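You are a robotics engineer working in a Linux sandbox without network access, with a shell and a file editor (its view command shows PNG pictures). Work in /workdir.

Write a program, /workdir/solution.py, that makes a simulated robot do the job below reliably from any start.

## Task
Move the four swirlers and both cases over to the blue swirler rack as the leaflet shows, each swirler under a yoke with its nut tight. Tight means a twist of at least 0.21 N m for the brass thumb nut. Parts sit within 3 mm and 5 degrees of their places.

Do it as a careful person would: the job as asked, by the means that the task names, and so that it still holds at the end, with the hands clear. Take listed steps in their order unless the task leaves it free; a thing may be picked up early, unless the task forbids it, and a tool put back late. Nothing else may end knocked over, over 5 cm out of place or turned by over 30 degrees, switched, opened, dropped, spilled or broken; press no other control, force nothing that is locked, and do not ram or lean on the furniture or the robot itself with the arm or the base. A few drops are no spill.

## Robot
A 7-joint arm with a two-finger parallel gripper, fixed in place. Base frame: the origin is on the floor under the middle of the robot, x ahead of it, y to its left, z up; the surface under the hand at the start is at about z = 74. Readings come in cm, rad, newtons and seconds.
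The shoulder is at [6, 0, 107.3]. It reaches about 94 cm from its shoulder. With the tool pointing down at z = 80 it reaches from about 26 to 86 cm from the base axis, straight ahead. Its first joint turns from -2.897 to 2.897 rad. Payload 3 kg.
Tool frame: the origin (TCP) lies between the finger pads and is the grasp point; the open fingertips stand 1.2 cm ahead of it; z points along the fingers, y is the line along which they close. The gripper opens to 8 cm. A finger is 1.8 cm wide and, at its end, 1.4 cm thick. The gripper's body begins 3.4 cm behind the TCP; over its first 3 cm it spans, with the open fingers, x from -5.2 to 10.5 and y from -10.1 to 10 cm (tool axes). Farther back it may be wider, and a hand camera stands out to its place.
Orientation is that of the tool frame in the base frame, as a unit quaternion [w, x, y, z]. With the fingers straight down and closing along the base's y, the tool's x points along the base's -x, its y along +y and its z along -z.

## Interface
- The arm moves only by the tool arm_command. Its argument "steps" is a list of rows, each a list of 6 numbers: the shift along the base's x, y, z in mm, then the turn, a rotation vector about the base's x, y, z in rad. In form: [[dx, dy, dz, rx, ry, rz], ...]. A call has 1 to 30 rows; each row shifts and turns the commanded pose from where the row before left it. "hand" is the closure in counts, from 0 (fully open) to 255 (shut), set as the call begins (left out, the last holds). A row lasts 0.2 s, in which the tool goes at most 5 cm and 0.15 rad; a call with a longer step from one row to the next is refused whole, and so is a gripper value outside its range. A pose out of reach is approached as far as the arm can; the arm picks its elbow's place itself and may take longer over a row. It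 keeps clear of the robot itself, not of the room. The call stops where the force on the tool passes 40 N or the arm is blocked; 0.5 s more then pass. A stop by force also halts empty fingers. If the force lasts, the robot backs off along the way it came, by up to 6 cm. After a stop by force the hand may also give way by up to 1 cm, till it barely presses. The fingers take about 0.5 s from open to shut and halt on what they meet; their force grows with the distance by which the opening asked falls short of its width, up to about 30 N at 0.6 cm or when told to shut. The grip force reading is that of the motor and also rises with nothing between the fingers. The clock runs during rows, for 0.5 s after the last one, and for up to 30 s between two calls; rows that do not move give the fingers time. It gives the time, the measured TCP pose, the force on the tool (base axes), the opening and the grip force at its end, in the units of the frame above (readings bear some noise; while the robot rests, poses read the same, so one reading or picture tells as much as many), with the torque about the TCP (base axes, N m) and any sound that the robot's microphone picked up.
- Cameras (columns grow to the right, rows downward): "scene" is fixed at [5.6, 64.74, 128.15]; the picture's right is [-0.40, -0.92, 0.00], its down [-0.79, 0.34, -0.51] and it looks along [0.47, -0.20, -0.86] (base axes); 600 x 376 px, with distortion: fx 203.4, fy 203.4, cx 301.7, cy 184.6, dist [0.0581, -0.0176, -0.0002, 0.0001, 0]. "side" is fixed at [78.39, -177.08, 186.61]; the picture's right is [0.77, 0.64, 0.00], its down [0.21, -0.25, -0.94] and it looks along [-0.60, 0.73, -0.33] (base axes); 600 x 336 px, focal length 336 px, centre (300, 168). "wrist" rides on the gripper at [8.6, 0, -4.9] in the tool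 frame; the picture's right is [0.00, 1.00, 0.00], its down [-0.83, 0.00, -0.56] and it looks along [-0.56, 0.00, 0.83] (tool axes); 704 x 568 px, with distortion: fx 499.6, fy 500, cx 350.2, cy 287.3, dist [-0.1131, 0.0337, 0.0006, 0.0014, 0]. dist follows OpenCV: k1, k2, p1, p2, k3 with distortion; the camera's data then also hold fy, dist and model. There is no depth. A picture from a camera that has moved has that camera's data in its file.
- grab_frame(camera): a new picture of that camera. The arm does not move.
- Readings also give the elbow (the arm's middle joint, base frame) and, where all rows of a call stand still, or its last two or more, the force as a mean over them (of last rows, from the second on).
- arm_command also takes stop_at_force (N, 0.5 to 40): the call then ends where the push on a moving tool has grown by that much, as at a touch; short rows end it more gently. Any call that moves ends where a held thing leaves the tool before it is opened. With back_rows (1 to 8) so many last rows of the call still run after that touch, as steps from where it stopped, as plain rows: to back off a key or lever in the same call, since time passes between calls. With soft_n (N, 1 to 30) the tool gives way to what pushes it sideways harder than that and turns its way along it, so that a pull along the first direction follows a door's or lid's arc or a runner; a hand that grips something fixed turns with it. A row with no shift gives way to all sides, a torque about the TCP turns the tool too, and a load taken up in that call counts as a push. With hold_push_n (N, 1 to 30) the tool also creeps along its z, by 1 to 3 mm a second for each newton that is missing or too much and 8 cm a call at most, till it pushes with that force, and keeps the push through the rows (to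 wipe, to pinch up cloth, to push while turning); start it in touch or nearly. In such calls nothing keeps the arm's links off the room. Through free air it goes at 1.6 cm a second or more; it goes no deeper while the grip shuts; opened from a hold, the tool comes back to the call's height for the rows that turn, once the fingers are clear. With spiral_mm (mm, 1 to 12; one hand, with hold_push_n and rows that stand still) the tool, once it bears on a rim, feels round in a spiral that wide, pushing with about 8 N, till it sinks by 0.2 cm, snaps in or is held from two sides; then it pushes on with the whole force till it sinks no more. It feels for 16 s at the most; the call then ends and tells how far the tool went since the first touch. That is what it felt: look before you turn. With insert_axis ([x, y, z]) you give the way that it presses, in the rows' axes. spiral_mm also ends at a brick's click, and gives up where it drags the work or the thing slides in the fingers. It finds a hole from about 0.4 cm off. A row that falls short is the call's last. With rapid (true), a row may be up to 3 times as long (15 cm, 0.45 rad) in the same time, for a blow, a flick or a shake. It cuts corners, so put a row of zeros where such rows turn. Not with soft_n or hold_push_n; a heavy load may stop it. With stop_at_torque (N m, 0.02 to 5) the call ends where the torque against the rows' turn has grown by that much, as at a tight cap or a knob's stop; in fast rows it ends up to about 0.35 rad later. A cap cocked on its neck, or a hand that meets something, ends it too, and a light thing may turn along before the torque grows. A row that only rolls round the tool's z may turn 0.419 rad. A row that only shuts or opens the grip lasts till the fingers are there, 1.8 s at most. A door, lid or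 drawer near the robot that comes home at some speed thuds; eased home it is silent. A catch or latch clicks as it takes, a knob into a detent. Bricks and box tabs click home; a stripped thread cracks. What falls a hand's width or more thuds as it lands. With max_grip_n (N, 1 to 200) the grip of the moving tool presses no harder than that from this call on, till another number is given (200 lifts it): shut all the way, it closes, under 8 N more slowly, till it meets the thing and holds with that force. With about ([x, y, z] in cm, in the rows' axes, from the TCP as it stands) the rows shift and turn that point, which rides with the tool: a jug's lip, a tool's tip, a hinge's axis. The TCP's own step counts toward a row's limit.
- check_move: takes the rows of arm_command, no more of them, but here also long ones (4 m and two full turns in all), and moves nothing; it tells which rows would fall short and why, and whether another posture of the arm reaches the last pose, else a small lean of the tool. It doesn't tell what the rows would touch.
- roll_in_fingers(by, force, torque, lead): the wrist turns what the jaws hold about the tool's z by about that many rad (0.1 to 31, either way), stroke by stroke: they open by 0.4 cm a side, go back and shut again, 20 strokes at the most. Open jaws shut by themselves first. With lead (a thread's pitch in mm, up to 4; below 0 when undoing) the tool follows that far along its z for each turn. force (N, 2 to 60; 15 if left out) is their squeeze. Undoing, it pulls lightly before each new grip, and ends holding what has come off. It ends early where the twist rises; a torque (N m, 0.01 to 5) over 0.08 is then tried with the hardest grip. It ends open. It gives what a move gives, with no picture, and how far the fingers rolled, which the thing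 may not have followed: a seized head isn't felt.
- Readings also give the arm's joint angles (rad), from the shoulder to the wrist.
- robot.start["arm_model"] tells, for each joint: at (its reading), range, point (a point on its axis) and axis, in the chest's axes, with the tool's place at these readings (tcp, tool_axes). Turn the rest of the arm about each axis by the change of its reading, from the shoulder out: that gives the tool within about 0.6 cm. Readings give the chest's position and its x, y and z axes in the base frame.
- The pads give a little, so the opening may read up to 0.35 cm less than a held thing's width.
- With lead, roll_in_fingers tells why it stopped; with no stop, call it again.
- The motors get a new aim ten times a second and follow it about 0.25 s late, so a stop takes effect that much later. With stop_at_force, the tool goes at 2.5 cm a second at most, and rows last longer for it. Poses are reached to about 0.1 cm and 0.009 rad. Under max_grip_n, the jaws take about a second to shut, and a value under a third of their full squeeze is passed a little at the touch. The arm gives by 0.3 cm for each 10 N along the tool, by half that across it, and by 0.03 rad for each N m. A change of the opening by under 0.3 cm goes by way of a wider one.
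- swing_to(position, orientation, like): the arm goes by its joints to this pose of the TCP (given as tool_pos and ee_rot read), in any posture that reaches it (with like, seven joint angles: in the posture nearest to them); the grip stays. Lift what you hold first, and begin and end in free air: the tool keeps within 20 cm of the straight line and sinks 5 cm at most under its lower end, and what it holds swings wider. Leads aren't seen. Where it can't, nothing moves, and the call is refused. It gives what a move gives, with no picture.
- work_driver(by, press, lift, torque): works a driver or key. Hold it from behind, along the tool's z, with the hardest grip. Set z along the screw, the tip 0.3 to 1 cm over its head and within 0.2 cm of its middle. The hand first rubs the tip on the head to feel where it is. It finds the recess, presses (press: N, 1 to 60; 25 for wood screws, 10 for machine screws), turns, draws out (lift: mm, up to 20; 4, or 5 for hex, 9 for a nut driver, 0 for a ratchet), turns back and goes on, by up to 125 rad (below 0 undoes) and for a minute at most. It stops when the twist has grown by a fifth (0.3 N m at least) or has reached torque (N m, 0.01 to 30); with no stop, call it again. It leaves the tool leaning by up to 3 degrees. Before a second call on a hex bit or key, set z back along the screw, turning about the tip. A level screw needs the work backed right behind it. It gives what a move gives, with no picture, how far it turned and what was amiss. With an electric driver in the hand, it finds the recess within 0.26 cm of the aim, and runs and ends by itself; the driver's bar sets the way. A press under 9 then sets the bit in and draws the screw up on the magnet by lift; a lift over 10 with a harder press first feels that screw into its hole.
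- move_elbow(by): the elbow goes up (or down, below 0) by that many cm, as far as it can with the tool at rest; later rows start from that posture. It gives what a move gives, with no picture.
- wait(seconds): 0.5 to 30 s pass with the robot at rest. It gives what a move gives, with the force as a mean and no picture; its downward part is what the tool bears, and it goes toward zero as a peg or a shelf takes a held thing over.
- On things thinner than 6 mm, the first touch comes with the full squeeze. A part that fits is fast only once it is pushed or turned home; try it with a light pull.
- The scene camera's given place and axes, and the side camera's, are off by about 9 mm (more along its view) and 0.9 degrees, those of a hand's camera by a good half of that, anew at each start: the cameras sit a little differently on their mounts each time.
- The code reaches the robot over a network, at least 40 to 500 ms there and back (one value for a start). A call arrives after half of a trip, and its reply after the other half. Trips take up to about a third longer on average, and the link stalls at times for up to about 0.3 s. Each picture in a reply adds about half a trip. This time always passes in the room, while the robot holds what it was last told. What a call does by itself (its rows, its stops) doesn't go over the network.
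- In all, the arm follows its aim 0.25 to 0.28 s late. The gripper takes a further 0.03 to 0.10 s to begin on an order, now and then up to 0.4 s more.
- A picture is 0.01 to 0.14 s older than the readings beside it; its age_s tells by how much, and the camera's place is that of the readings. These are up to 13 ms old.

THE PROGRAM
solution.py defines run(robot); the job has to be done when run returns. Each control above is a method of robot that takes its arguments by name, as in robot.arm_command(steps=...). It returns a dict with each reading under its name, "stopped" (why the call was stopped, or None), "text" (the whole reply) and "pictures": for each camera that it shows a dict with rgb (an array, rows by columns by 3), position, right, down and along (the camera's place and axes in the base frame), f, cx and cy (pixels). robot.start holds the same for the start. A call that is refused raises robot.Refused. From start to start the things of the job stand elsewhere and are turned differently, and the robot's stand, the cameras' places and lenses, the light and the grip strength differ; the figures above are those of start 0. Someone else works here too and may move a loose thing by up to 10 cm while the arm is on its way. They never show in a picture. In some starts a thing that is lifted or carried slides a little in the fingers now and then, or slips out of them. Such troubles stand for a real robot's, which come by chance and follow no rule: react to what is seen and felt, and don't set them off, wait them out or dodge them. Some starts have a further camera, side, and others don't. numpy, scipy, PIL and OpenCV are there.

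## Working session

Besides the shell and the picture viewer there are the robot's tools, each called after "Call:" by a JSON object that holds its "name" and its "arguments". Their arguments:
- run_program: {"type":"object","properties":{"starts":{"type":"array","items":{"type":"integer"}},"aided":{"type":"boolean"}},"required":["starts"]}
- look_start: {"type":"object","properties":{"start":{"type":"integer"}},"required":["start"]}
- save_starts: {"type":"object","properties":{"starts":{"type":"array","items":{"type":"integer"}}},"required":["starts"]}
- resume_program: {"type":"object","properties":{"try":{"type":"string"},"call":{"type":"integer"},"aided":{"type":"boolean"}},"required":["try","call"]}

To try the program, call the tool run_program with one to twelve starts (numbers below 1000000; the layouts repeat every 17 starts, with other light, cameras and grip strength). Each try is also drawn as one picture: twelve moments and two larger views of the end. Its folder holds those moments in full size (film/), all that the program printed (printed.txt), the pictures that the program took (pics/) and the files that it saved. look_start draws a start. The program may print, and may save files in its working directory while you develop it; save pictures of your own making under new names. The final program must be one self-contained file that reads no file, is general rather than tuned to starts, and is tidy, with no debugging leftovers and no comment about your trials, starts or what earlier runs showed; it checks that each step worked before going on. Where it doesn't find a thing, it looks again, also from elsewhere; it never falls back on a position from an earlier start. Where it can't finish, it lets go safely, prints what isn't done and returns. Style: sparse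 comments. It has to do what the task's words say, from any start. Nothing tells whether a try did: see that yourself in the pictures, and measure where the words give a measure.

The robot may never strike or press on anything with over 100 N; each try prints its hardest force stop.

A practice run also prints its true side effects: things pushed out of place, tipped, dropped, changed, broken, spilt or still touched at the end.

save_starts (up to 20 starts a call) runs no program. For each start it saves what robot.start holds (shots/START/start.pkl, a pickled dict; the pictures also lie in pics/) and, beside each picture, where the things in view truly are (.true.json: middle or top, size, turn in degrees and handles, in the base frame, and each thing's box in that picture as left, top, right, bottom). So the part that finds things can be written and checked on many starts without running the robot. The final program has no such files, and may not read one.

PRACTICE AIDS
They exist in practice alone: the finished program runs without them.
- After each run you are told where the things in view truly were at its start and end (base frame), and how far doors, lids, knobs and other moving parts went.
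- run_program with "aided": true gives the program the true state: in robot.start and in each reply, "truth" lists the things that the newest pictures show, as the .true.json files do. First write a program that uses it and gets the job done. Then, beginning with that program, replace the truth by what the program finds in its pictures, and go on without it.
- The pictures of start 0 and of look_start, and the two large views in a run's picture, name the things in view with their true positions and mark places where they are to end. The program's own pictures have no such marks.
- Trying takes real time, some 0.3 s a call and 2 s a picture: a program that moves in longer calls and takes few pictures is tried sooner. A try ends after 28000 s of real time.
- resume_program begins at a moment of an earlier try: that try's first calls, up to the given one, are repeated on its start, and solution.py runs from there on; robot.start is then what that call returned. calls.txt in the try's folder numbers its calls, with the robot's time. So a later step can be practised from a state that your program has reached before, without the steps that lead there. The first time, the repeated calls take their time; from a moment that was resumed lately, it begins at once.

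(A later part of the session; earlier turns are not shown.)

View /workdir/runs/025_start78/film.png

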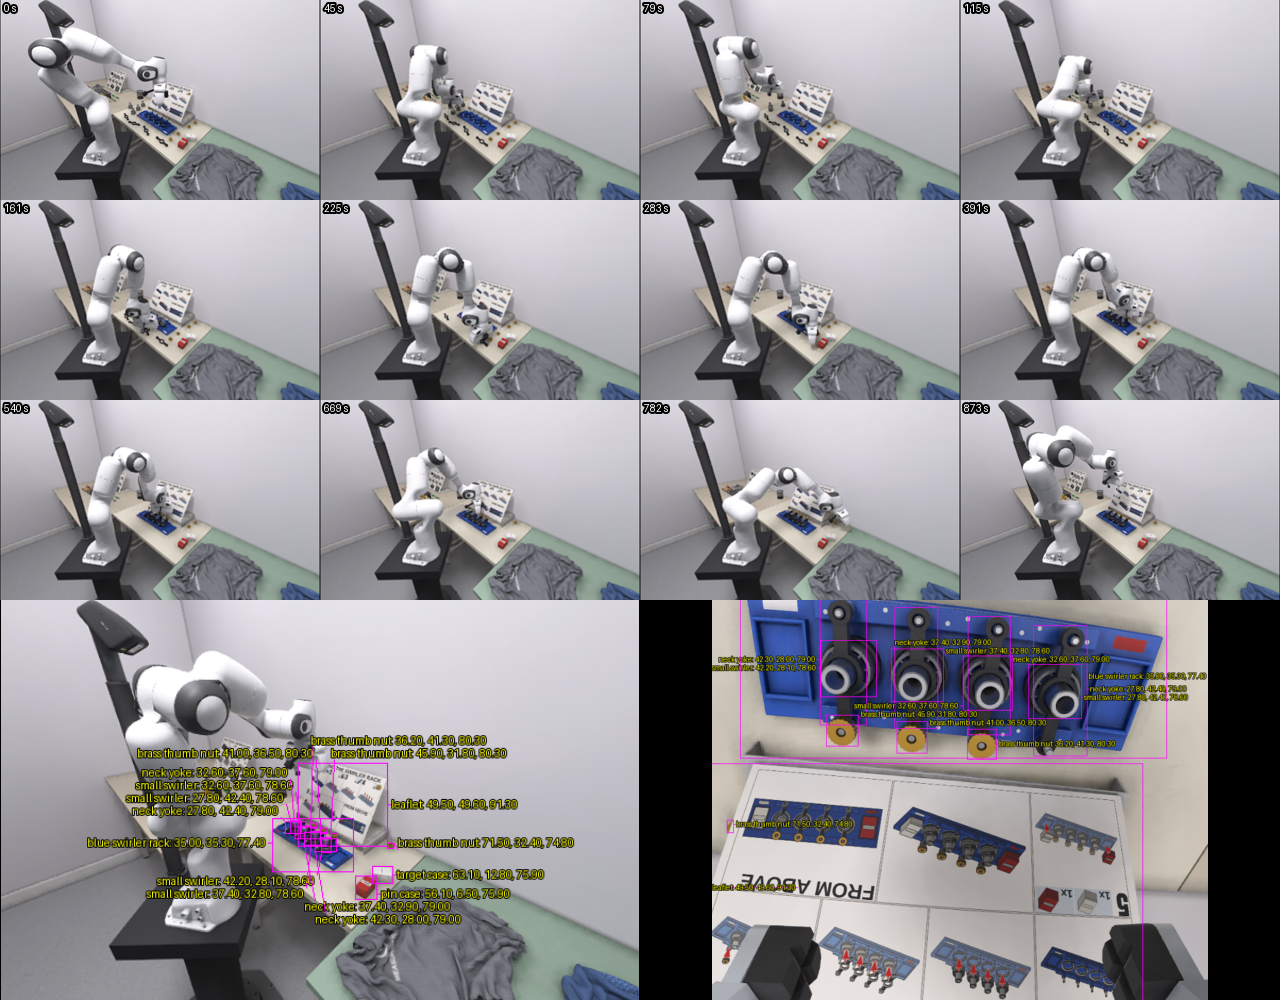

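```bash
cd /workdir && wc -l src/*.py && cat src/a_base.py src/c_arm.py
```

```text
  329 src/a_base.py
  273 src/b_parts.py
  126 src/c_arm.py
  207 src/d_scene.py
  293 src/e_plan.py
  454 src/f_job.py
 1682 total
"""Loads the swirler rack: swirlers, yokes, nuts, cases. Lengths are in cm, poses are 4x4 matrices."""
import copy
import itertools
from contextlib import suppress
from functools import cached_property, partial

import cv2
import numpy as np
from scipy.optimize import least_squares
from scipy.sparse.csgraph import dijkstra
from scipy.spatial.transform import Rotation

TABLE_Z = 74.0
SHOULDER = np.array([6.0, 0.0, 107.3])
CAMERA = np.array([8.6, 0.0, -4.9])

# The rack's frame lies on the table: x runs from the red pocket to the white one, y to the studs.
SEATS = (10.2, 3.4, -3.4, -10.2)
POCKETS = {"pin case": -17.2, "target case": 17.2}
POST_Y, PLATE_Z, POST_Z, YOKE_Z, THREAD_Z, STUD_Z = 5.2, 1.5, 4.5, 5.5, 6.2, 6.9
DOTS = np.array([[x, side * POST_Y + 0.3 * (-1) ** i, 2.75] for side in (-1, 1)
                 for i, x in enumerate((-12.4, -7.6, -6.0, -0.8, 1.0, 6.8, 12.4))])


class Trouble(Exception):
    """A step did not work."""


# ---------------------------------------------------------------- geometry

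def pose(at=(0, 0, 0), turn=(0, 0, 0)):
    T = np.eye(4)
    T[:3, :3] = Rotation.from_rotvec(np.array(turn, float)).as_matrix()
    T[:3, 3] = at
    return T


def level(x=0.0, y=0.0, z=0.0, yaw=0.0):
    return pose((x, y, z), (0, 0, yaw))


UP = np.array([0.0, 0.0, 1.0])
DOWN = pose(turn=(0, np.pi, 0))
inv = np.linalg.inv
norm = np.linalg.norm


def apply(T, points):
    return np.asarray(points, float) @ T[:3, :3].T + T[:3, 3]


def nudged(T, shift=(0, 0, 0), turn=(0, 0, 0)):
    """T shifted, and turned about its own origin, in the base's axes."""
    N = pose(turn=turn) @ T
    N[:3, 3] = T[:3, 3] + shift
    return N


def turn_between(A, B):
    return Rotation.from_matrix(B[:3, :3] @ A[:3, :3].T).as_rotvec()


def apart(A, B):
    return norm(A[:2, 3] - B[:2, 3])


def wrap(angle, period=2 * np.pi):
    return (angle + period / 2) % period - period / 2


def yaw_of(T):
    return np.arctan2(T[1, 0] - T[0, 1], T[0, 0] + T[1, 1])


def tilt_of(T):
    return np.arccos(np.clip(T[2, 2], -1, 1))


def bearing(point):
    return np.arctan2(point[1] - SHOULDER[1], point[0] - SHOULDER[0])


def span(low, high, step):
    return np.linspace(low, high, int(np.ceil((high - low) / step - 1e-6)) + 1)


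def lattice(*axes):
    return np.stack(np.meshgrid(*axes, indexing="ij"), -1).reshape(-1, len(axes)).astype(float)


def unit(vectors):
    return vectors / (norm(vectors, axis=-1, keepdims=True) + 1e-9)


def square(half, step):
    return lattice(span(-half, half, step), span(-half, half, step), [0])


def finger(opening, side):
    """Points of one finger in the tool's frame."""
    x, share, z = lattice(span(-0.9, 0.9, 0.6), (0, 0.5, 1), span(-3.4, 1.2, 0.5)).T
    inner, outer = (np.interp(z, (-2.8, -0.7, 1.2), ys) for ys in ((1, 0, 0), (2.7, 1.55, 1.4)))
    return np.c_[x, side * (opening / 2 + inner + share * (outer - inner)), z]


# ---------------------------------------------------------------- pictures

def sample(image, uv):
    flat = np.asarray(uv, np.float32).reshape(-1, 2)
    rows = np.resize(flat, (len(flat) // 1024 + 1, 1024, 2))
    out = cv2.remap(image, rows, None, cv2.INTER_LINEAR, borderMode=cv2.BORDER_CONSTANT)
    return out.reshape(-1, *image.shape[2:])[:len(flat)].reshape(*np.shape(uv)[:-1], *image.shape[2:])


class Shot:
    """A picture with its camera; mount corrects the camera's given place."""

    def __init__(self, data, mount=np.eye(4), tool=None, opening=8.0):
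        self.rgb = np.asarray(data["rgb"], np.float32)
        self.given = pose(data["position"])
        axes = np.array([data["right"], data["down"], data["along"]], float).T
        self.given[:3, :3] = Rotation.from_matrix(axes).as_matrix()
        self.T = self.given @ mount
        self.focal = np.array([data["f"], data.get("fy", data["f"])], float)
        self.centre = np.array([data["cx"], data["cy"]], float)
        self.dist = np.array(data.get("dist", np.zeros(5)), float)
        self.tool, self.opening = tool, opening

    def project(self, points, T=None):
        T = self.T if T is None else T
        q = (np.asarray(points) - T[:3, 3]) @ T[:3, :3]
        depth = np.maximum(q[..., 2], 0.5)
        x, y = q[..., 0] / depth, q[..., 1] / depth
        k1, k2, p1, p2, k3 = self.dist
        r = np.minimum(x * x + y * y, 3.0)
        gain = 1 + r * (k1 + r * (k2 + r * k3)) + 2 * (p1 * y + p2 * x)
        return np.stack([x * gain + p2 * r, y * gain + p1 * r], -1) * self.focal + self.centre

    def on_plane(self, uv, z):
        flat = (np.reshape(uv, (-1, 1, 2)) - self.centre) / self.focal
        flat = cv2.undistortPoints(flat, np.eye(3), self.dist).reshape(-1, 2)
        rays = np.c_[flat, np.ones(len(flat))] @ self.T[:3, :3].T
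        return self.T[:3, 3] + rays * (z - self.T[2, 3]) / np.minimum(rays[:, 2:], -0.05)

    def outline(self, points):
        mask = np.zeros(self.rgb.shape[:2], np.uint8)
        uv = np.clip(self.project(points), -5000, 5000).astype(np.int32)
        return cv2.fillConvexPoly(mask, cv2.convexHull(uv), 1)

    @cached_property
    def blue(self):
        red, green, blue = cv2.split(cv2.GaussianBlur(self.rgb, (0, 0), 0.7))
        return np.clip(((blue - np.maximum(red, green)) / (blue + 10) - 0.2) / 0.25, 0, 1)

    @cached_property
    def dots(self):
        """Middles of the small light spots that have blue all round them."""
        red = cv2.GaussianBlur(self.rgb[..., 0], (0, 0), 0.7)
        ground = cv2.morphologyEx(red, cv2.MORPH_OPEN, np.ones((27, 27), np.uint8))
        _, labels, stats, _ = cv2.connectedComponentsWithStats((red > 1.4 * ground + 28).astype(np.uint8))
        found = []
        for i, (x, y, w, h, area) in enumerate(stats):
            inside = 5 <= x <= red.shape[1] - w - 5 and 5 <= y <= red.shape[0] - h - 5
            if not (inside and 8 <= area <= 700 and area > 0.55 * w * h and max(w, h) < 2.3 * min(w, h)):
                continue
            box = np.s_[y - 5:y + h + 5, x - 5:x + w + 5]
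            away = cv2.distanceTransform((labels[box] != i).astype(np.uint8), cv2.DIST_L2, 3)
            rim = (away > 2.5) & (away < 4.5)
            if np.mean(self.blue[box][rim] > 0.15) > 0.95:
                weight = np.clip(red[box] - np.median(red[box][rim]) - 5, 0, None) * (away <= 2.5) + 1e-9
                rows, columns = np.mgrid[box]
                found.append([np.average(columns, weights=weight), np.average(rows, weights=weight)])
        return np.reshape(found, (-1, 2))

    @cached_property
    def free(self):
        """1 where the fingers don't block the view."""
        mask = np.pad(np.ones(np.subtract(self.rgb.shape[:2], 8), np.uint8), 4)
        for side in (-1, 1):
            covered = self.outline(apply(self.tool, finger(self.opening, side)))
            mask[cv2.dilate(covered, np.ones((9, 9), np.uint8)) > 0] = 0
        return mask

    @cached_property
    def slopes(self):
        smooth = cv2.GaussianBlur(self.rgb, (0, 0), 0.9)
        return cv2.Scharr(smooth, -1, 1, 0) / 32, cv2.Scharr(smooth, -1, 0, 1) / 32

    @cached_property
    def faint(self):
        """The least slope that counts as an edge."""
        return 0.8 + 2.2 * np.percentile(norm(self.slopes[0][::3, ::3], axis=2), 40)

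    @cached_property
    def edge_gaps(self):
        """For each of eight directions, every pixel's distance from an edge that faces that way."""
        dx, dy = self.slopes
        edges = cv2.Canny((50 * dx).astype(np.int16), (50 * dy).astype(np.int16),
                          30 * self.faint, 60 * self.faint, L2gradient=True) > 0
        facing = np.arctan2(2 * (dx * dy).sum(2), (dx * dx - dy * dy).sum(2)) / 2
        others = [~edges | (abs(wrap(facing - k * np.pi / 8, np.pi)) > 0.4) for k in range(8)]
        return np.array([cv2.distanceTransform(mask.astype(np.uint8), cv2.DIST_L2, 3) for mask in others])

    def across(self, points, tangents):
        """Pixels of edge points and the directions across the edges there."""
        uv = self.project(points)
        along = self.project(points + 0.01 * tangents) - uv
        return uv, unit(along[:, ::-1] * [1, -1])

    def find_edges(self, uv, normals, reach):
        """How far along each normal the likeliest edge lies, and how sure it is."""
        steps = np.arange(-np.ceil(reach) - 0.5, np.ceil(reach) + 0.6, 0.5)
        dx, dy = (sample(slope, uv[:, None] + steps[:, None] * normals[:, None]) for slope in self.slopes)
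        nx, ny = normals.T[:, :, None, None]
        slope, askew = norm(dx * nx + dy * ny, axis=2), norm(dx * ny - dy * nx, axis=2)[:, 1:-1]
        before, here, after = slope[:, :-2], slope[:, 1:-1], slope[:, 2:]
        peak = (here > before) & (here >= after) & (here > self.faint) & (askew < 0.6 * here)
        sure = peak * here / (here + 2 * self.faint)
        offset = steps[1:-1] + 0.25 * (after - before) / np.maximum(2 * here - before - after, 1e-6) * peak
        best = np.arange(len(uv)), (sure * np.exp(-(offset / reach) ** 2)).argmax(1)
        return offset[best], sure[best]

    def colours(self, table):
        """For each kind of part, 1 where the picture has its colour; table is the table's colour."""
        red, green, blue = cv2.split((cv2.GaussianBlur(self.rgb, (0, 0), 1.2) + 1) / np.float32(table))
        grey = (blue > 1.035 * red) & (blue < 1.45 * red) & (green < 1.17 * red) & (green > 0.9 * red)
        masks = {"swirler": grey & (red < 1.1) | (red < 0.55) & (abs(blue - red) < 0.25 * red),
                 "yoke": grey & (red < 0.58),
                 "nut": (blue < 0.76 * green) & (green > 0.6 * red) & (green < 1.15 * red),
                 "pin case": (green < 0.58 * red) & (blue > 0.72 * green) & (blue < 0.7 * red),
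                 "target case": grey & (red > 0.6) | (self.rgb.min(2) > 245),
                 "pot": (red < 0.45) & (abs(blue - red) < 0.25 * red),
                 "table": (abs(blue / red - 0.94) < 0.1) & (abs(green / red - 0.98) < 0.05) & (red > 0.5)}
        return {kind: np.float32(mask) for kind, mask in masks.items()}


# ---------------------------------------------------------------- the rack

def rack_guesses(shot):
    """(score, place) for the blue patches of the rack's size within reach."""
    axis = np.arange(-100.0, 101.0)
    cells = lattice(axis, axis, [TABLE_Z + 2])
    plan = sample(shot.blue, shot.project(cells)).reshape(len(axis), -1)
    x, y = np.mgrid[-26:27, -26:27]
    score = np.zeros_like(plan)
    for yaw in np.arange(0, np.pi, np.pi / 24):
        c, s = np.cos(yaw), np.sin(yaw)
        out = np.maximum(abs(c * x + s * y) - 20.5, abs(c * y - s * x) - 6.4)
        body, around = out < 0, (out > 1) & (out < 5)
        score = np.maximum(score, cv2.filter2D(plan, -1, body / body.sum() - 2 * around / around.sum()))
    score = score.ravel() * (norm(cells[:, :2] - SHOULDER[:2], axis=1) < 85)
    guesses = []
    while score.max() > 0.12 and len(guesses) < 2:
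        place = cells[score.argmax()]
        guesses.append((score.max(), place))
        score[norm(cells - place, axis=1) < 25] = 0
    return guesses


def pair_dots(shot, rack, within):
    """Those of the rack's dots that the shot shows near their places, with their pixels."""
    if not len(shot.dots):
        return DOTS[:0], shot.dots
    seen = shot.on_plane(shot.dots, rack[2, 3] + DOTS[0, 2])
    gaps = norm(apply(rack, DOTS)[:, None] - seen, axis=2)
    near = gaps.min(1) < within
    return DOTS[near], shot.dots[gaps.argmin(1)[near]]


def lay_over(model, seen, z):
    """The level pose that best takes the model's points to the seen ones."""
    a, b = model[:, :2] @ [1, 1j], seen[:, :2] @ [1, 1j]
    yaw = np.angle(np.vdot(a - a.mean(), b - b.mean()))
    at = b.mean() - a.mean() * np.exp(1j * yaw)
    return level(at.real, at.imag, z, yaw)


def fit_rack(shot, rack, steps):
    """The rack's pose from its dots, paired ever more closely, and the number of them."""
    for within in steps:
        model, uv = pair_dots(shot, rack, within)
        if len(model) < 3:
            return rack, 0
        rack = lay_over(model, shot.on_plane(uv, rack[2, 3] + DOTS[0, 2]), rack[2, 3])
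    return rack, len(model)


def match_rack(shot, z, within):
    """The rack's pose from its pattern of dots, wherever it is in the shot, or None."""
    if len(shot.dots) < 8:
        return None
    seen = shot.on_plane(shot.dots, z + DOTS[0, 2])
    lengths = norm(seen[:, None] - seen, axis=2)
    tries = []
    for pair in itertools.combinations(DOTS, 2):
        length = norm(pair[0] - pair[1])
        for ends in np.argwhere(abs(lengths - length) < within) if 10 < length < 16 else ():
            rack = lay_over(np.array(pair), seen[ends], z)
            gaps = norm(apply(rack, DOTS)[:, None] - seen, axis=2).min(1)
            if apply(inv(rack), SHOULDER)[1] < 0:
                tries.append((np.minimum(gaps, 1.5 * within).sum(), rack))
    if not tries:
        return None
    rack, count = fit_rack(shot, min(tries, key=lambda t: t[0])[1], (1.5 * within, within))
    return rack if count >= 8 else None


def calibrate(shots, rack):
    """The hand camera's error on its mount and the rack's pose, from the dots in several views."""
    owns = [match_rack(shot, rack[2, 3], 0.6) for shot in shots]
    pairs = [pair_dots(shot, own, 0.6) if own is not None and apart(own, rack) < 3 else pair_dots(shot, rack, 0)
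             for shot, own in zip(shots, owns)]

    def misses(x):
        mount, T, jitter = pose(x[:3], x[3:6]), level(*x[6:10]), x[10:].reshape(-1, 2, 3)
        pixels = [shot.project(apply(T, model), shot.given @ mount @ pose(0.01 * shift, 0.0003 * turn)) - uv
                  for shot, (model, uv), (shift, turn) in zip(shots, pairs, jitter)]
        return np.r_[x[:3] / 0.5, x[3:6] / 0.01, x[10:], np.concatenate(pixels).ravel() / 0.1]

    x = np.r_[np.zeros(6), rack[:3, 3], yaw_of(rack), np.zeros(6 * len(shots))]
    for within in (0.3, 0.1, 0.1):
        x = least_squares(misses, x, loss="soft_l1", f_scale=3, x_scale="jac", max_nfev=25).x
        mount, rack = pose(x[:3], x[3:6]), level(*x[6:10])
        for shot in shots:
            shot.T = shot.given @ mount
        pairs = [pair_dots(shot, rack, within) for shot in shots]
    if sum(len(uv) >= 6 for _, uv in pairs) < 5 or np.median(abs(misses(x))) > 3:
        raise Trouble("the hand camera could not be calibrated on the rack")
    return mount, rack


# ---------------------------------------------------------------- the arm

GIVE = np.array([0.015, 0.015, 0.03])


def tool_pose(at, yaw, lean=(0, 0)):
    """Fingers down and the hand camera looking toward yaw, then leant about the hand's own x and y."""
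    return level(*at, yaw) @ pose(turn=(*lean, 0)) @ DOWN


def to_polar(T):
    """Radius, bearing, height, roll and lean of a tool pose; the roll is within the wrist's range."""
    upright = T @ DOWN
    yaw, around = yaw_of(upright), bearing(T[:3, 3])
    lean = Rotation.from_matrix((level(yaw=-yaw) @ upright)[:3, :3]).as_rotvec()
    return np.array([norm(T[:2, 3] - SHOULDER[:2]), around, T[2, 3], wrap(yaw - around - 0.78) + 0.78, *lean[:2]])


def from_polar(radius, around, z, roll, *lean):
    return tool_pose((SHOULDER[0] + radius * np.cos(around), radius * np.sin(around), z), around + roll, lean)


def between(A, B, shares, arc=False):
    a, b = to_polar(A), to_polar(B)
    poses = [from_polar(*(a + share * (b - a))) for share in shares]
    for T, share in zip(() if arc else poses, shares):
        T[:3, 3] = A[:3, 3] + share * (B[:3, 3] - A[:3, 3])
    return poses


def rows_through(poses):
    return [np.r_[10 * (B[:3, 3] - A[:3, 3]), turn_between(A, B)].round(5).tolist()
            for A, B in zip(poses, poses[1:])]


def closure(width):
    return int(np.clip(round(255 * (1 - width / 8)), 0, 255))


class Arm:
    """Moves the tool and keeps track of its commanded pose, the aim."""

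    def __init__(self, robot):
        self.robot, self.reading = robot, robot.start
        self.aim = self.tool

    @property
    def tool(self):
        w, x, y, z = self.reading["ee_rot"]
        return pose(self.reading["tool_pos"], Rotation.from_quat([x, y, z, w]).as_rotvec())

    @property
    def opening(self):
        return self.reading["opening"]

    @property
    def force(self):
        return np.array(self.reading["contact_force"])

    def follow(self, poses, **options):
        """Runs one row for each pose; returns why it was stopped, or None."""
        for i in range(0, len(poses), 30):
            way = [self.aim] + poses[i:i + 30]
            self.reading = self.robot.arm_command(steps=rows_through(way), **options)
            self.aim, stopped = way[-1], self.reading["stopped"]
            if not stopped and "out of reach" in self.reading["text"]:
                stopped = "the arm is at the end of its reach"
            if stopped:
                self.aim = self.tool
                if "row's line" in stopped:
                    line = [T for A, B in zip(way, way[1:]) for T in between(A, B, span(0, 1, 0.05))]
                    self.aim = min(line, key=lambda T: norm(T[:3, 3] - self.reading["tool_pos"]))
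                return stopped
            if "hold_push_n" in options:
                self.aim = nudged(self.tool, -GIVE * self.force)
        return None

    def move(self, *goals, speed=22.0, arc=False, **options):
        """Goes through the goals, easing in and out of each."""
        poses = [self.aim]
        for goal in goals:
            fine = np.array(rows_through(between(poses[-1], goal, span(0, 1, 0.1), arc)))
            rows = max(norm(fine[:, :3], axis=1).max() / (0.2 * speed), norm(fine[:, 3:], axis=1).max() / 0.014)
            steps = [0.5] + [1.0] * int(np.ceil(max(rows - 1.2, 0))) + [0.55, 0.15]
            poses += between(poses[-1], goal, np.cumsum(steps) / sum(steps), arc)
        return self.follow(poses[1:], **options)

    def creep(self, goal, step=0.2, **options):
        rows = max(2, int(np.ceil(norm(goal[:3, 3] - self.aim[:3, 3]) / step)),
                   int(np.ceil(norm(turn_between(self.aim, goal)) / 0.05)))
        stopped = self.follow(between(self.aim, goal, np.arange(1, rows + 1) / rows), **options)
        if not stopped and norm(self.force) < 2.5:
            drift = (self.tool - self.aim)[:3, 3]
            self.aim = nudged(self.aim, drift * (0.15 if norm(drift) < 0.25 else 0.8))
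        return stopped

    def grip(self, width):
        self.follow([self.aim], hand=closure(width))

    def press(self, **options):
        self.follow([self.aim] * 6, hold_push_n=6, insert_axis=[0, 0, -1], **options)

    @property
    def cramped(self):
        joints = self.reading["joint angles"]
        return abs(joints[2]) > 1.1 or abs(joints[4]) > 1.8 or joints[5] < -0.55

    def swing(self, goal):
        """Goes to a pose by the joints, into the usual posture with the elbow up, if that can be done."""
        radius, around, _, roll, *_ = to_polar(goal)
        turn = np.roll(Rotation.from_matrix(goal[:3, :3]).as_quat(), 1)
        with suppress(self.robot.Refused):
            self.reading = self.robot.swing_to(position=goal[:3, 3].tolist(), orientation=turn.tolist(),
                                               like=[around, 0.035 * (radius - 52), 0, 2.2, 0, 1.0, -roll])
            self.aim = self.tool

    def reaches(self, *goals):
        poses = [self.aim]
        for goal in goals:
            poses += between(poses[-1], goal, span(0, 1, 1 / min(10, 30 // len(goals)))[1:])
        try:
            return "fall short" not in self.robot.check_move(steps=rows_through(poses))["text"]
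        except self.robot.Refused:
            return False
```

```bash
cd /workdir && cat src/e_plan.py
```

```text
# ---------------------------------------------------------------- planning

def shell(xs, ys, zs, step):
    points = lattice(*(span(*ends, step) for ends in (xs, ys, zs)))
    return points[((points == points.min(0)) | (points == points.max(0))).any(1)]


HAND = np.r_[lattice(span(-2, 2, 0.6), span(-10.1, 10.1, 0.6), [-3.4]),
             shell((-2.2, 2.2), (-10.3, 10.3), (-12.6, -4.2), 1.3),
             shell((-5.3, -3), (-1.3, 1.3), (-8.4, -4.1), 0.9),
             shell((2, 9), (-1, 1), (-10.5, -7), 1.2),
             shell((4, 9), (-3, 3), (-15, -11), 2),
             apply(pose(CAMERA, (0, -0.594, 0)), shell((-1.3, 1.3), (-1.7, 1.7), (-4.6, 0.2), 0.7))]
LEANS = span(-0.9, 0.9, 0.1)
UPPER_ARM, FOREARM, CRANK = 32.7, 39.3, 0.21


def fingers(opening):
    return np.r_[finger(opening, -1), finger(opening, 1)]


def wrist(tools):
    """The wrist's centre, and the centres of balls of 6 cm radius that cover the arm's last links."""
    at, along = tools[:, :3, 3], tools[:, :3, 2]
    top = at - 20.7 * along
    axis = unit(np.cross(along, SHOULDER - top))
    centre = top + 8.8 * np.cross(axis, along)
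    return centre, np.stack([at - 13 * along, top + 2 * along, top - 4 * along, centre, centre + 7 * axis], 1)


def spare_reach(tools):
    """How far each pose is from stretching or folding the arm fully, or bending the wrist back to its end."""
    tools = np.array(tools)
    way, along = wrist(tools)[0] - SHOULDER, tools[:, :3, 2]
    stretch = norm(way, axis=1)
    corner = np.arccos(np.clip((FOREARM ** 2 + stretch ** 2 - UPPER_ARM ** 2) / (2 * FOREARM * stretch), -1, 1))
    slope = corner - np.arcsin(way[:, 2] / stretch) + CRANK
    bend = np.arctan2(-along[:, 2], (along[:, :2] * unit(way[:, :2])).sum(1)) - slope
    return np.min([71.2 - stretch, stretch - 22, 5 * (bend + 0.55)], axis=0)


def gaps(points, bodies):
    flat = points.reshape(-1, 3)
    middle, radius = flat.mean(0), norm(flat - flat.mean(0), axis=1).max()
    near = [body for body in bodies if body.distance(middle[None], 0) < radius + 3]
    return np.min([body.distance(points, 3).min(1) for body in near] + [np.full(len(points), 3.0)], axis=0)


def room(scene, tools, opening, held=None, but=None):
    """For each tool pose, the gap round the fingers and the points that they hold, and that round the hand."""
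    tools, bodies = np.array(tools), scene.bodies(but)
    tips = fingers(opening) if held is None else np.r_[fingers(opening), held]
    tips, hand = (points @ tools[:, :3, :3].transpose(0, 2, 1) + tools[:, None, :3, 3] for points in (tips, HAND))
    balls = wrist(tools)[1]
    links = np.min([body.distance(balls, 9).min(1) for body in scene.fixed[1:3] + scene.pots], axis=0) - 6
    return gaps(tips, bodies), np.min([gaps(hand, bodies), hand[..., 2].min(1) - scene.z, links], axis=0)


def strain(scene, tool, opening, rise, but=None):
    """How awkward it is to come down by rise to this pose; inf where it can't be done."""
    tools = [nudged(tool, z * UP) for z in span(0, rise, 2)]
    reach, roll = spare_reach(tools).min(), to_polar(tool)[3]
    if reach < 0 or not -1.9 < roll < 3.5:
        return np.inf
    tips, hand = np.min(room(scene, tools, opening, but=but), axis=1)
    if tips < 0.15 or hand < 0.35:
        return np.inf
    return 0.1 * abs(roll) + 2.5 * max(1.4 - hand, 0) ** 2 + 2 * max(0.35 - tips, 0) + 0.3 * max(1.5 - reach, 0)


def holds(part):
    """Where a part may be held: cost, the point between the pads, the line they close along and the width there."""
    def across(yaw):
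        return level(yaw=yaw)[:3, 1]

    tilt = tilt_of(part.T)
    if part.kind in ROUND:
        rings = [(0, 1.3 if 0.6 < tilt < 2 else 1.1, 2.8)]
        if part.kind == "swirler":
            rings = [(0, 4.9, 2.6)] + [(1, 1.6, 4.8)] * bool(tilt > 0.6)
        ways = [(cost, (0, 0, z), across(yaw), width) for cost, z, width in rings for yaw in np.arange(12) * np.pi / 12]
    elif part.kind == "yoke":
        ways = [(0.4 * abs(yaw), (0, 0, 1.1), across(yaw), 3.8) for yaw in (0, -0.3, 0.3, -0.55, 0.55)]
        ways += [(0.17 * x, (side * x, 0, 1.1), across(0), width) for x, width in ((3.05, 1.26), (POST_Y, 2)) for side in (-1, 1)]
        ways += [(0.2 * x, (side * x, side * y, 0.5), UP, 1.1) for x, y in ((0, 1.6), (3, 0), (4.8, 0), (5.8, 0)) for side in (-1, 1)]
    else:
        z = 3.3 if tilt < 0.8 else 2.2
        ways = [(0.25 * abs(x), (x, 0, z), across(0), 4.4) for x in (0, -1.5, 1.5)]
        ways += [(0.8 + 0.3 * abs(y), (0, y, z), across(QUARTER), 7) for y in ([0] if tilt < 0.8 else (-1, 1))]
        ways += [(0.5, (0, y, 1.9), UP, 3.8) for y in (-1.4, 1.4)]
    return [(cost, point, flip * line, width) for cost, point, line, width in ways for flip in (1, -1)]


class Grip:
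    """A way to take a part: the tool's pose on it, and the part's pose in the closed fingers."""

    def __init__(self, part, cost, tool, squared, width):
        self.cost, self.width, self.opening = cost, width, np.clip(width + 1.3, 2.8, 8)
        self.origin, self.tool, self.held = part.T, inv(part.T) @ tool, inv(squared) @ part.T


def grips(part):
    found, foot = [], part.points[:, 2].min()
    for cost, point, line, width in holds(part):
        closing = part.T[:3, :3] @ line
        if abs(closing[2]) > (0.3 if part.kind in ROUND else 0.75):
            continue
        frame = level(*apply(part.T, point), np.arctan2(-closing[0], closing[1])) @ pose(turn=(np.arcsin(closing[2]), 0, 0))
        tips = fingers(max(width + 1.3, 2.8))
        for lean in LEANS:
            hand = pose(turn=(0, lean, 0)) @ DOWN @ level(z=-PAD)
            slant = (tilt_of(frame @ hand @ DOWN) + tilt_of(inv(part.T) @ frame @ hand @ DOWN)) / 2
            for side in (0, -0.07, 0.07, -0.14, 0.14) + (-0.3, 0.3, -0.5, 0.5) * (width < 2):
                tool = frame @ pose(turn=(side, 0, 0)) @ hand
                lift = max(foot + 0.2 - apply(tool, tips)[:, 2].min(), 0)
                if lift < (0.45 if part.kind == "yoke" else 0.75 if tilt_of(part.T) < 2 else 1.1):
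                    found.append(Grip(part, cost + 1.5 * slant + 5 * abs(side),
                                      nudged(tool, lift * UP), nudged(frame @ hand, lift * UP), width))
    return sorted(found, key=lambda grip: grip.cost)


def clear_above(points, tool):
    """How far the tool must rise for its fingertips to be over some points."""
    return points[:, 2].max() + 2.1 - tool[2, 3]


def above(part, tool):
    return nudged(tool, clear_above(part.points, tool) * UP)


def path(A, B):
    length = norm(B[:3, 3] - A[:3, 3]) + 12 * norm((to_polar(B) - to_polar(A))[3:])
    return length, between(A, B, span(0, 1, 1.5 / max(length, 1.5)))


def passable(scene, A, B, opening, held=None, but=None, margin=1.1, arriving=False):
    """Whether the straight way is clear; it may be tight where it begins and, when arriving, where it ends."""
    length, tools = path(A, B)
    if spare_reach(tools).min() < min(spare_reach([A])[0], 0) - 0.1:
        return False
    first, last = np.min(room(scene, [A, B], opening, held, but), axis=0)
    slack = np.linspace(0, 0.08 * length, len(tools)) - 0.2
    need = np.minimum(np.minimum(first + slack, margin), max(last, 0.3) + slack[::-1] if arriving else np.inf)
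    return all((np.min(room(scene, tools[i::4], opening, held, but), axis=0) > need[i::4]).all()
               for i in (2, 0, 1, 3) if i < len(tools))


def waypoints(scene, A, B, held):
    """Poses round both ends of a move and, for a carried part, round the rack."""
    def shifted(T, shifts):
        return [nudged(T, shift) for shift in shifts @ scene.rack.T[:3, :3].T if shift.any()]

    found, into = [], inv(scene.rack.T)
    for T in (A, B):
        x, y, _ = (into @ T)[:3, 3]
        found += shifted(T, lattice(np.sign(x) * span(0, 12 * (y > 10), 6), np.unique([0, -4, min(-4 - y, 0)]), (0, 3, 7, 13, 20)))
    if held is not None:
        points = apply(into @ B, held)
        side = np.sign((into @ A)[0, 3])
        x, y = side * (RACK.high[0] + 1.5 - (side * points[:, 0]).min()), RACK.low[1] - 1.5 - points[:, 1].max()
        heights = np.r_[np.array([clear_above(apply(B, held), B) - 0.2, 3, 5.2]) - points[:, 2].min(), 0, 1.2]
        pocket = side * POCKETS["target case"] - points[:, 0].mean()
        found += shifted(B, lattice((0, x, pocket), (0, y), heights)) + shifted(A, lattice((-7, 0, 7), (-7, 7), [0]))
    return found


def route(scene, A, B, opening, held=None, but=None):
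    """The poses to pass on a clear way from A to B, or None. Carried parts stay low and beside the work."""
    poses = [A, B] + waypoints(scene, A, B, held)
    loads = np.array([apply(inv(scene.rack.T) @ T, np.zeros((1, 3)) if held is None else held) for T in poses])
    feet = np.c_[loads[..., :2].mean(1), loads[..., 2].min(1)]
    lengths = norm(feet[:, None] - feet, axis=2)
    if held is not None:
        x, y, z = np.linspace(feet[:, None], feet, 25).T
        over_work = (abs(x) < RACK.high[0] + 2) & (y > RACK.low[1] - 2)
        lengths *= np.mean(1 + 0.25 * z + over_work * (1 + 0.25 * np.clip(z - 3, 0, 9) ** 2), axis=2)
    clearance = np.min(room(scene, poses, opening, held, but), axis=0) * (spare_reach(poses) > 0)
    for margin, toll in ((1.1, 5), (0.4, 5), (0.4, 1e4)):
        usable = np.r_[True, True, clearance[2:] > margin]
        costs, clear = (lengths + toll) * np.outer(usable, usable), set()
        for _ in range(250):
            onward, way = dijkstra(costs, indices=1, return_predecessors=True)[1], [0]
            if onward[0] < 0:
                break
            while way[-1] != 1:
                way.append(onward[way[-1]])
            for i, j in zip(way, way[1:]):
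                if (i, j) not in clear and not passable(scene, poses[i], poses[j], opening, held, but, margin, j == 1):
                    costs[i, j] = costs[j, i] = 0
                    break
                clear.add((i, j))
            else:
                return [poses[i] for i in way[1:]]
    return None


def lookout(scene, part, tool, opening):
    """A pose over the tool's, from which the hand camera has the part in view, or None."""
    def worth(T):
        x, y, z = apply(inv(T), part.middle) - CAMERA
        centred = abs(np.arctan2(-x, z) - 0.55) + abs(np.arctan2(y, z))
        return min(np.min(room(scene, [T], opening)), 2) - 2 * max(centred - 0.2, 0) - 0.08 * apart(T, tool)

    rise = max(scene.z + 9.5 - tool[2, 3], 4)
    shifts = lattice((0, -3, 3, -6, 6), (0, -3, -6), (rise, rise / 2)) @ scene.frame[:3, :3].T
    views = sorted((nudged(tool, shift) for shift in shifts), key=worth, reverse=True)
    return next((T for T in views if passable(scene, tool, T, opening)), None)


def best_end(scene, part, grip, ends):
    """(strain, pose) for the easiest of the poses in which the part might be left."""
    best, opening = (np.inf, None), grip.width + 0.8
    tools = np.reshape(ends, (-1, 4, 4)) @ inv(grip.held)
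    lowest = (tools[:, 2, :3] @ fingers(opening).T).min(1) + tools[:, 2, 3]
    tools = tools[(tools[:, 2, 2] < -0.55) & (lowest > scene.z + 0.05)]
    for roll, tool in sorted(((abs(to_polar(tool)[3]), tool) for tool in tools), key=lambda pair: pair[0]):
        if 0.1 * roll < best[0]:
            best = min(best, (strain(scene, tool, opening, 3, part), tool @ grip.held), key=lambda pair: pair[0])
    return best


def turns_of(kind, T):
    count = 16 if kind in ROUND else 2
    return [T @ level(yaw=2 * np.pi * i / count) for i in range(count)]


def stopovers(part, places):
    """Groups of poses on the bare table to leave a part in; one that has toppled may be righted in stages."""
    stances = [[level(yaw=yaw) for yaw in (0, -0.4, 0.4)]]
    axes = np.eye(3)[[0, 1] if part.kind in POCKETS else [1] if part.kind in ROUND else [0]]
    for tilt in (0.35, 1.15, 1.4) if part.kind == "yoke" else (0.35, QUARTER, 1.83, np.pi):
        if tilt_of(part.T) > max(tilt - 0.7, 0.6):
            leant = [pose(turn=tilt * axis) @ pose(-part.shape.middle) for axis in axes]
            stances.append([level(z=0.15 - Body(part.shape, T).points[:, 2].min(), yaw=yaw) @ T
                            for T in leant for yaw in np.arange(8) * np.pi / 4])
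    return [level(*place, bearing(place)) @ np.concatenate([turns_of(part.kind, T) for T in poses])
            for poses in stances for place in places]


def plans(scene, part, goals, places):
    """(cost, grip, end) for the best ways to bring the part to one of the goal poses, or else to a stopover."""
    found, detours = [], []
    for grip in grips(part):
        if len(found) >= 3 and grip.cost > min(plan[0] for plan in found):
            break
        tool = part.T @ grip.tool
        cost = grip.cost + strain(scene, tool, grip.opening, clear_above(part.points, tool))
        if cost < np.inf:
            more, end = best_end(scene, part, grip, goals * (grip.width > 2.2))
            if more < np.inf:
                found.append((cost + more, grip, end))
            else:
                detours.append((cost + 2, grip))
    groups = stopovers(part, places)
    for cost, grip in sorted(detours, key=lambda pair: pair[0]):
        for ends in groups:
            least = cost + 1.2 * tilt_of(ends[0])
            if sum(plan[0] < least + 0.5 for plan in found) >= 4:
                break
            more, end = best_end(scene, part, grip, ends)
            if more < np.inf:
                found.append((least + more, grip, end))
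                break
    return sorted(found, key=lambda plan: plan[0])


def presses(scene, part):
    """(cost, pose) for putting one tip of the open fingers on top of a part, the easiest first."""
    top, found = np.array([*part.middle[:2], part.points[:, 2].max()]), []
    if part.kind == "yoke":
        top += min((1.9 * side * part.T[:3, 0] for side in (-1, 1)), key=lambda way: way @ (top - SHOULDER))
    for yaw, lean, tip, side in lattice(np.arange(24) * np.pi / 12, span(-0.7, 0.7, 0.1), (-1, 1), (0, 0.08)):
        edge = level(-np.clip(6 * lean, -0.9, 0.9), 4.7 * tip, 1.2)
        tool = level(*top, yaw) @ pose(turn=(side * tip, 0, 0)) @ pose(turn=(0, lean, 0)) @ DOWN @ inv(edge)
        found.append((1.5 * abs(lean) + 5 * side + strain(scene, tool, 8, 1.5, part), tool))
    return sorted((press for press in found if press[0] < np.inf), key=lambda press: press[0])


def way_out(scene, part, tool):
    """The shift over the table that gives a pressed part the most room, or None."""
    def worth(shift):
        there = np.array([[*(part.middle + shift)[:2], scene.z + 3]])
        return (sum(min(body.distance(there, 20)[0], 12) for body in (scene.rack, scene.backdrop))
                + min(2, *(body.distance(part.points + shift, 3).min() for body in scene.bodies(part)))
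                - 0.25 * max(norm(there - SHOULDER), 65))

    shifts = [shift for length in (2, 4) for shift in rim(0, 0, 0, 0, length, 0, 2)[0]
              if scene.bare[norm((scene.cells - part.middle - shift)[:, :2], axis=1) < 4.5].mean() > 0.6
              and worth(shift) > worth(0) + 1]
    return next((shift for shift in sorted(shifts, key=worth, reverse=True)
                 if passable(scene, tool, nudged(tool, shift), 8, apply(inv(tool), part.points), part, 0.35)), None)
```

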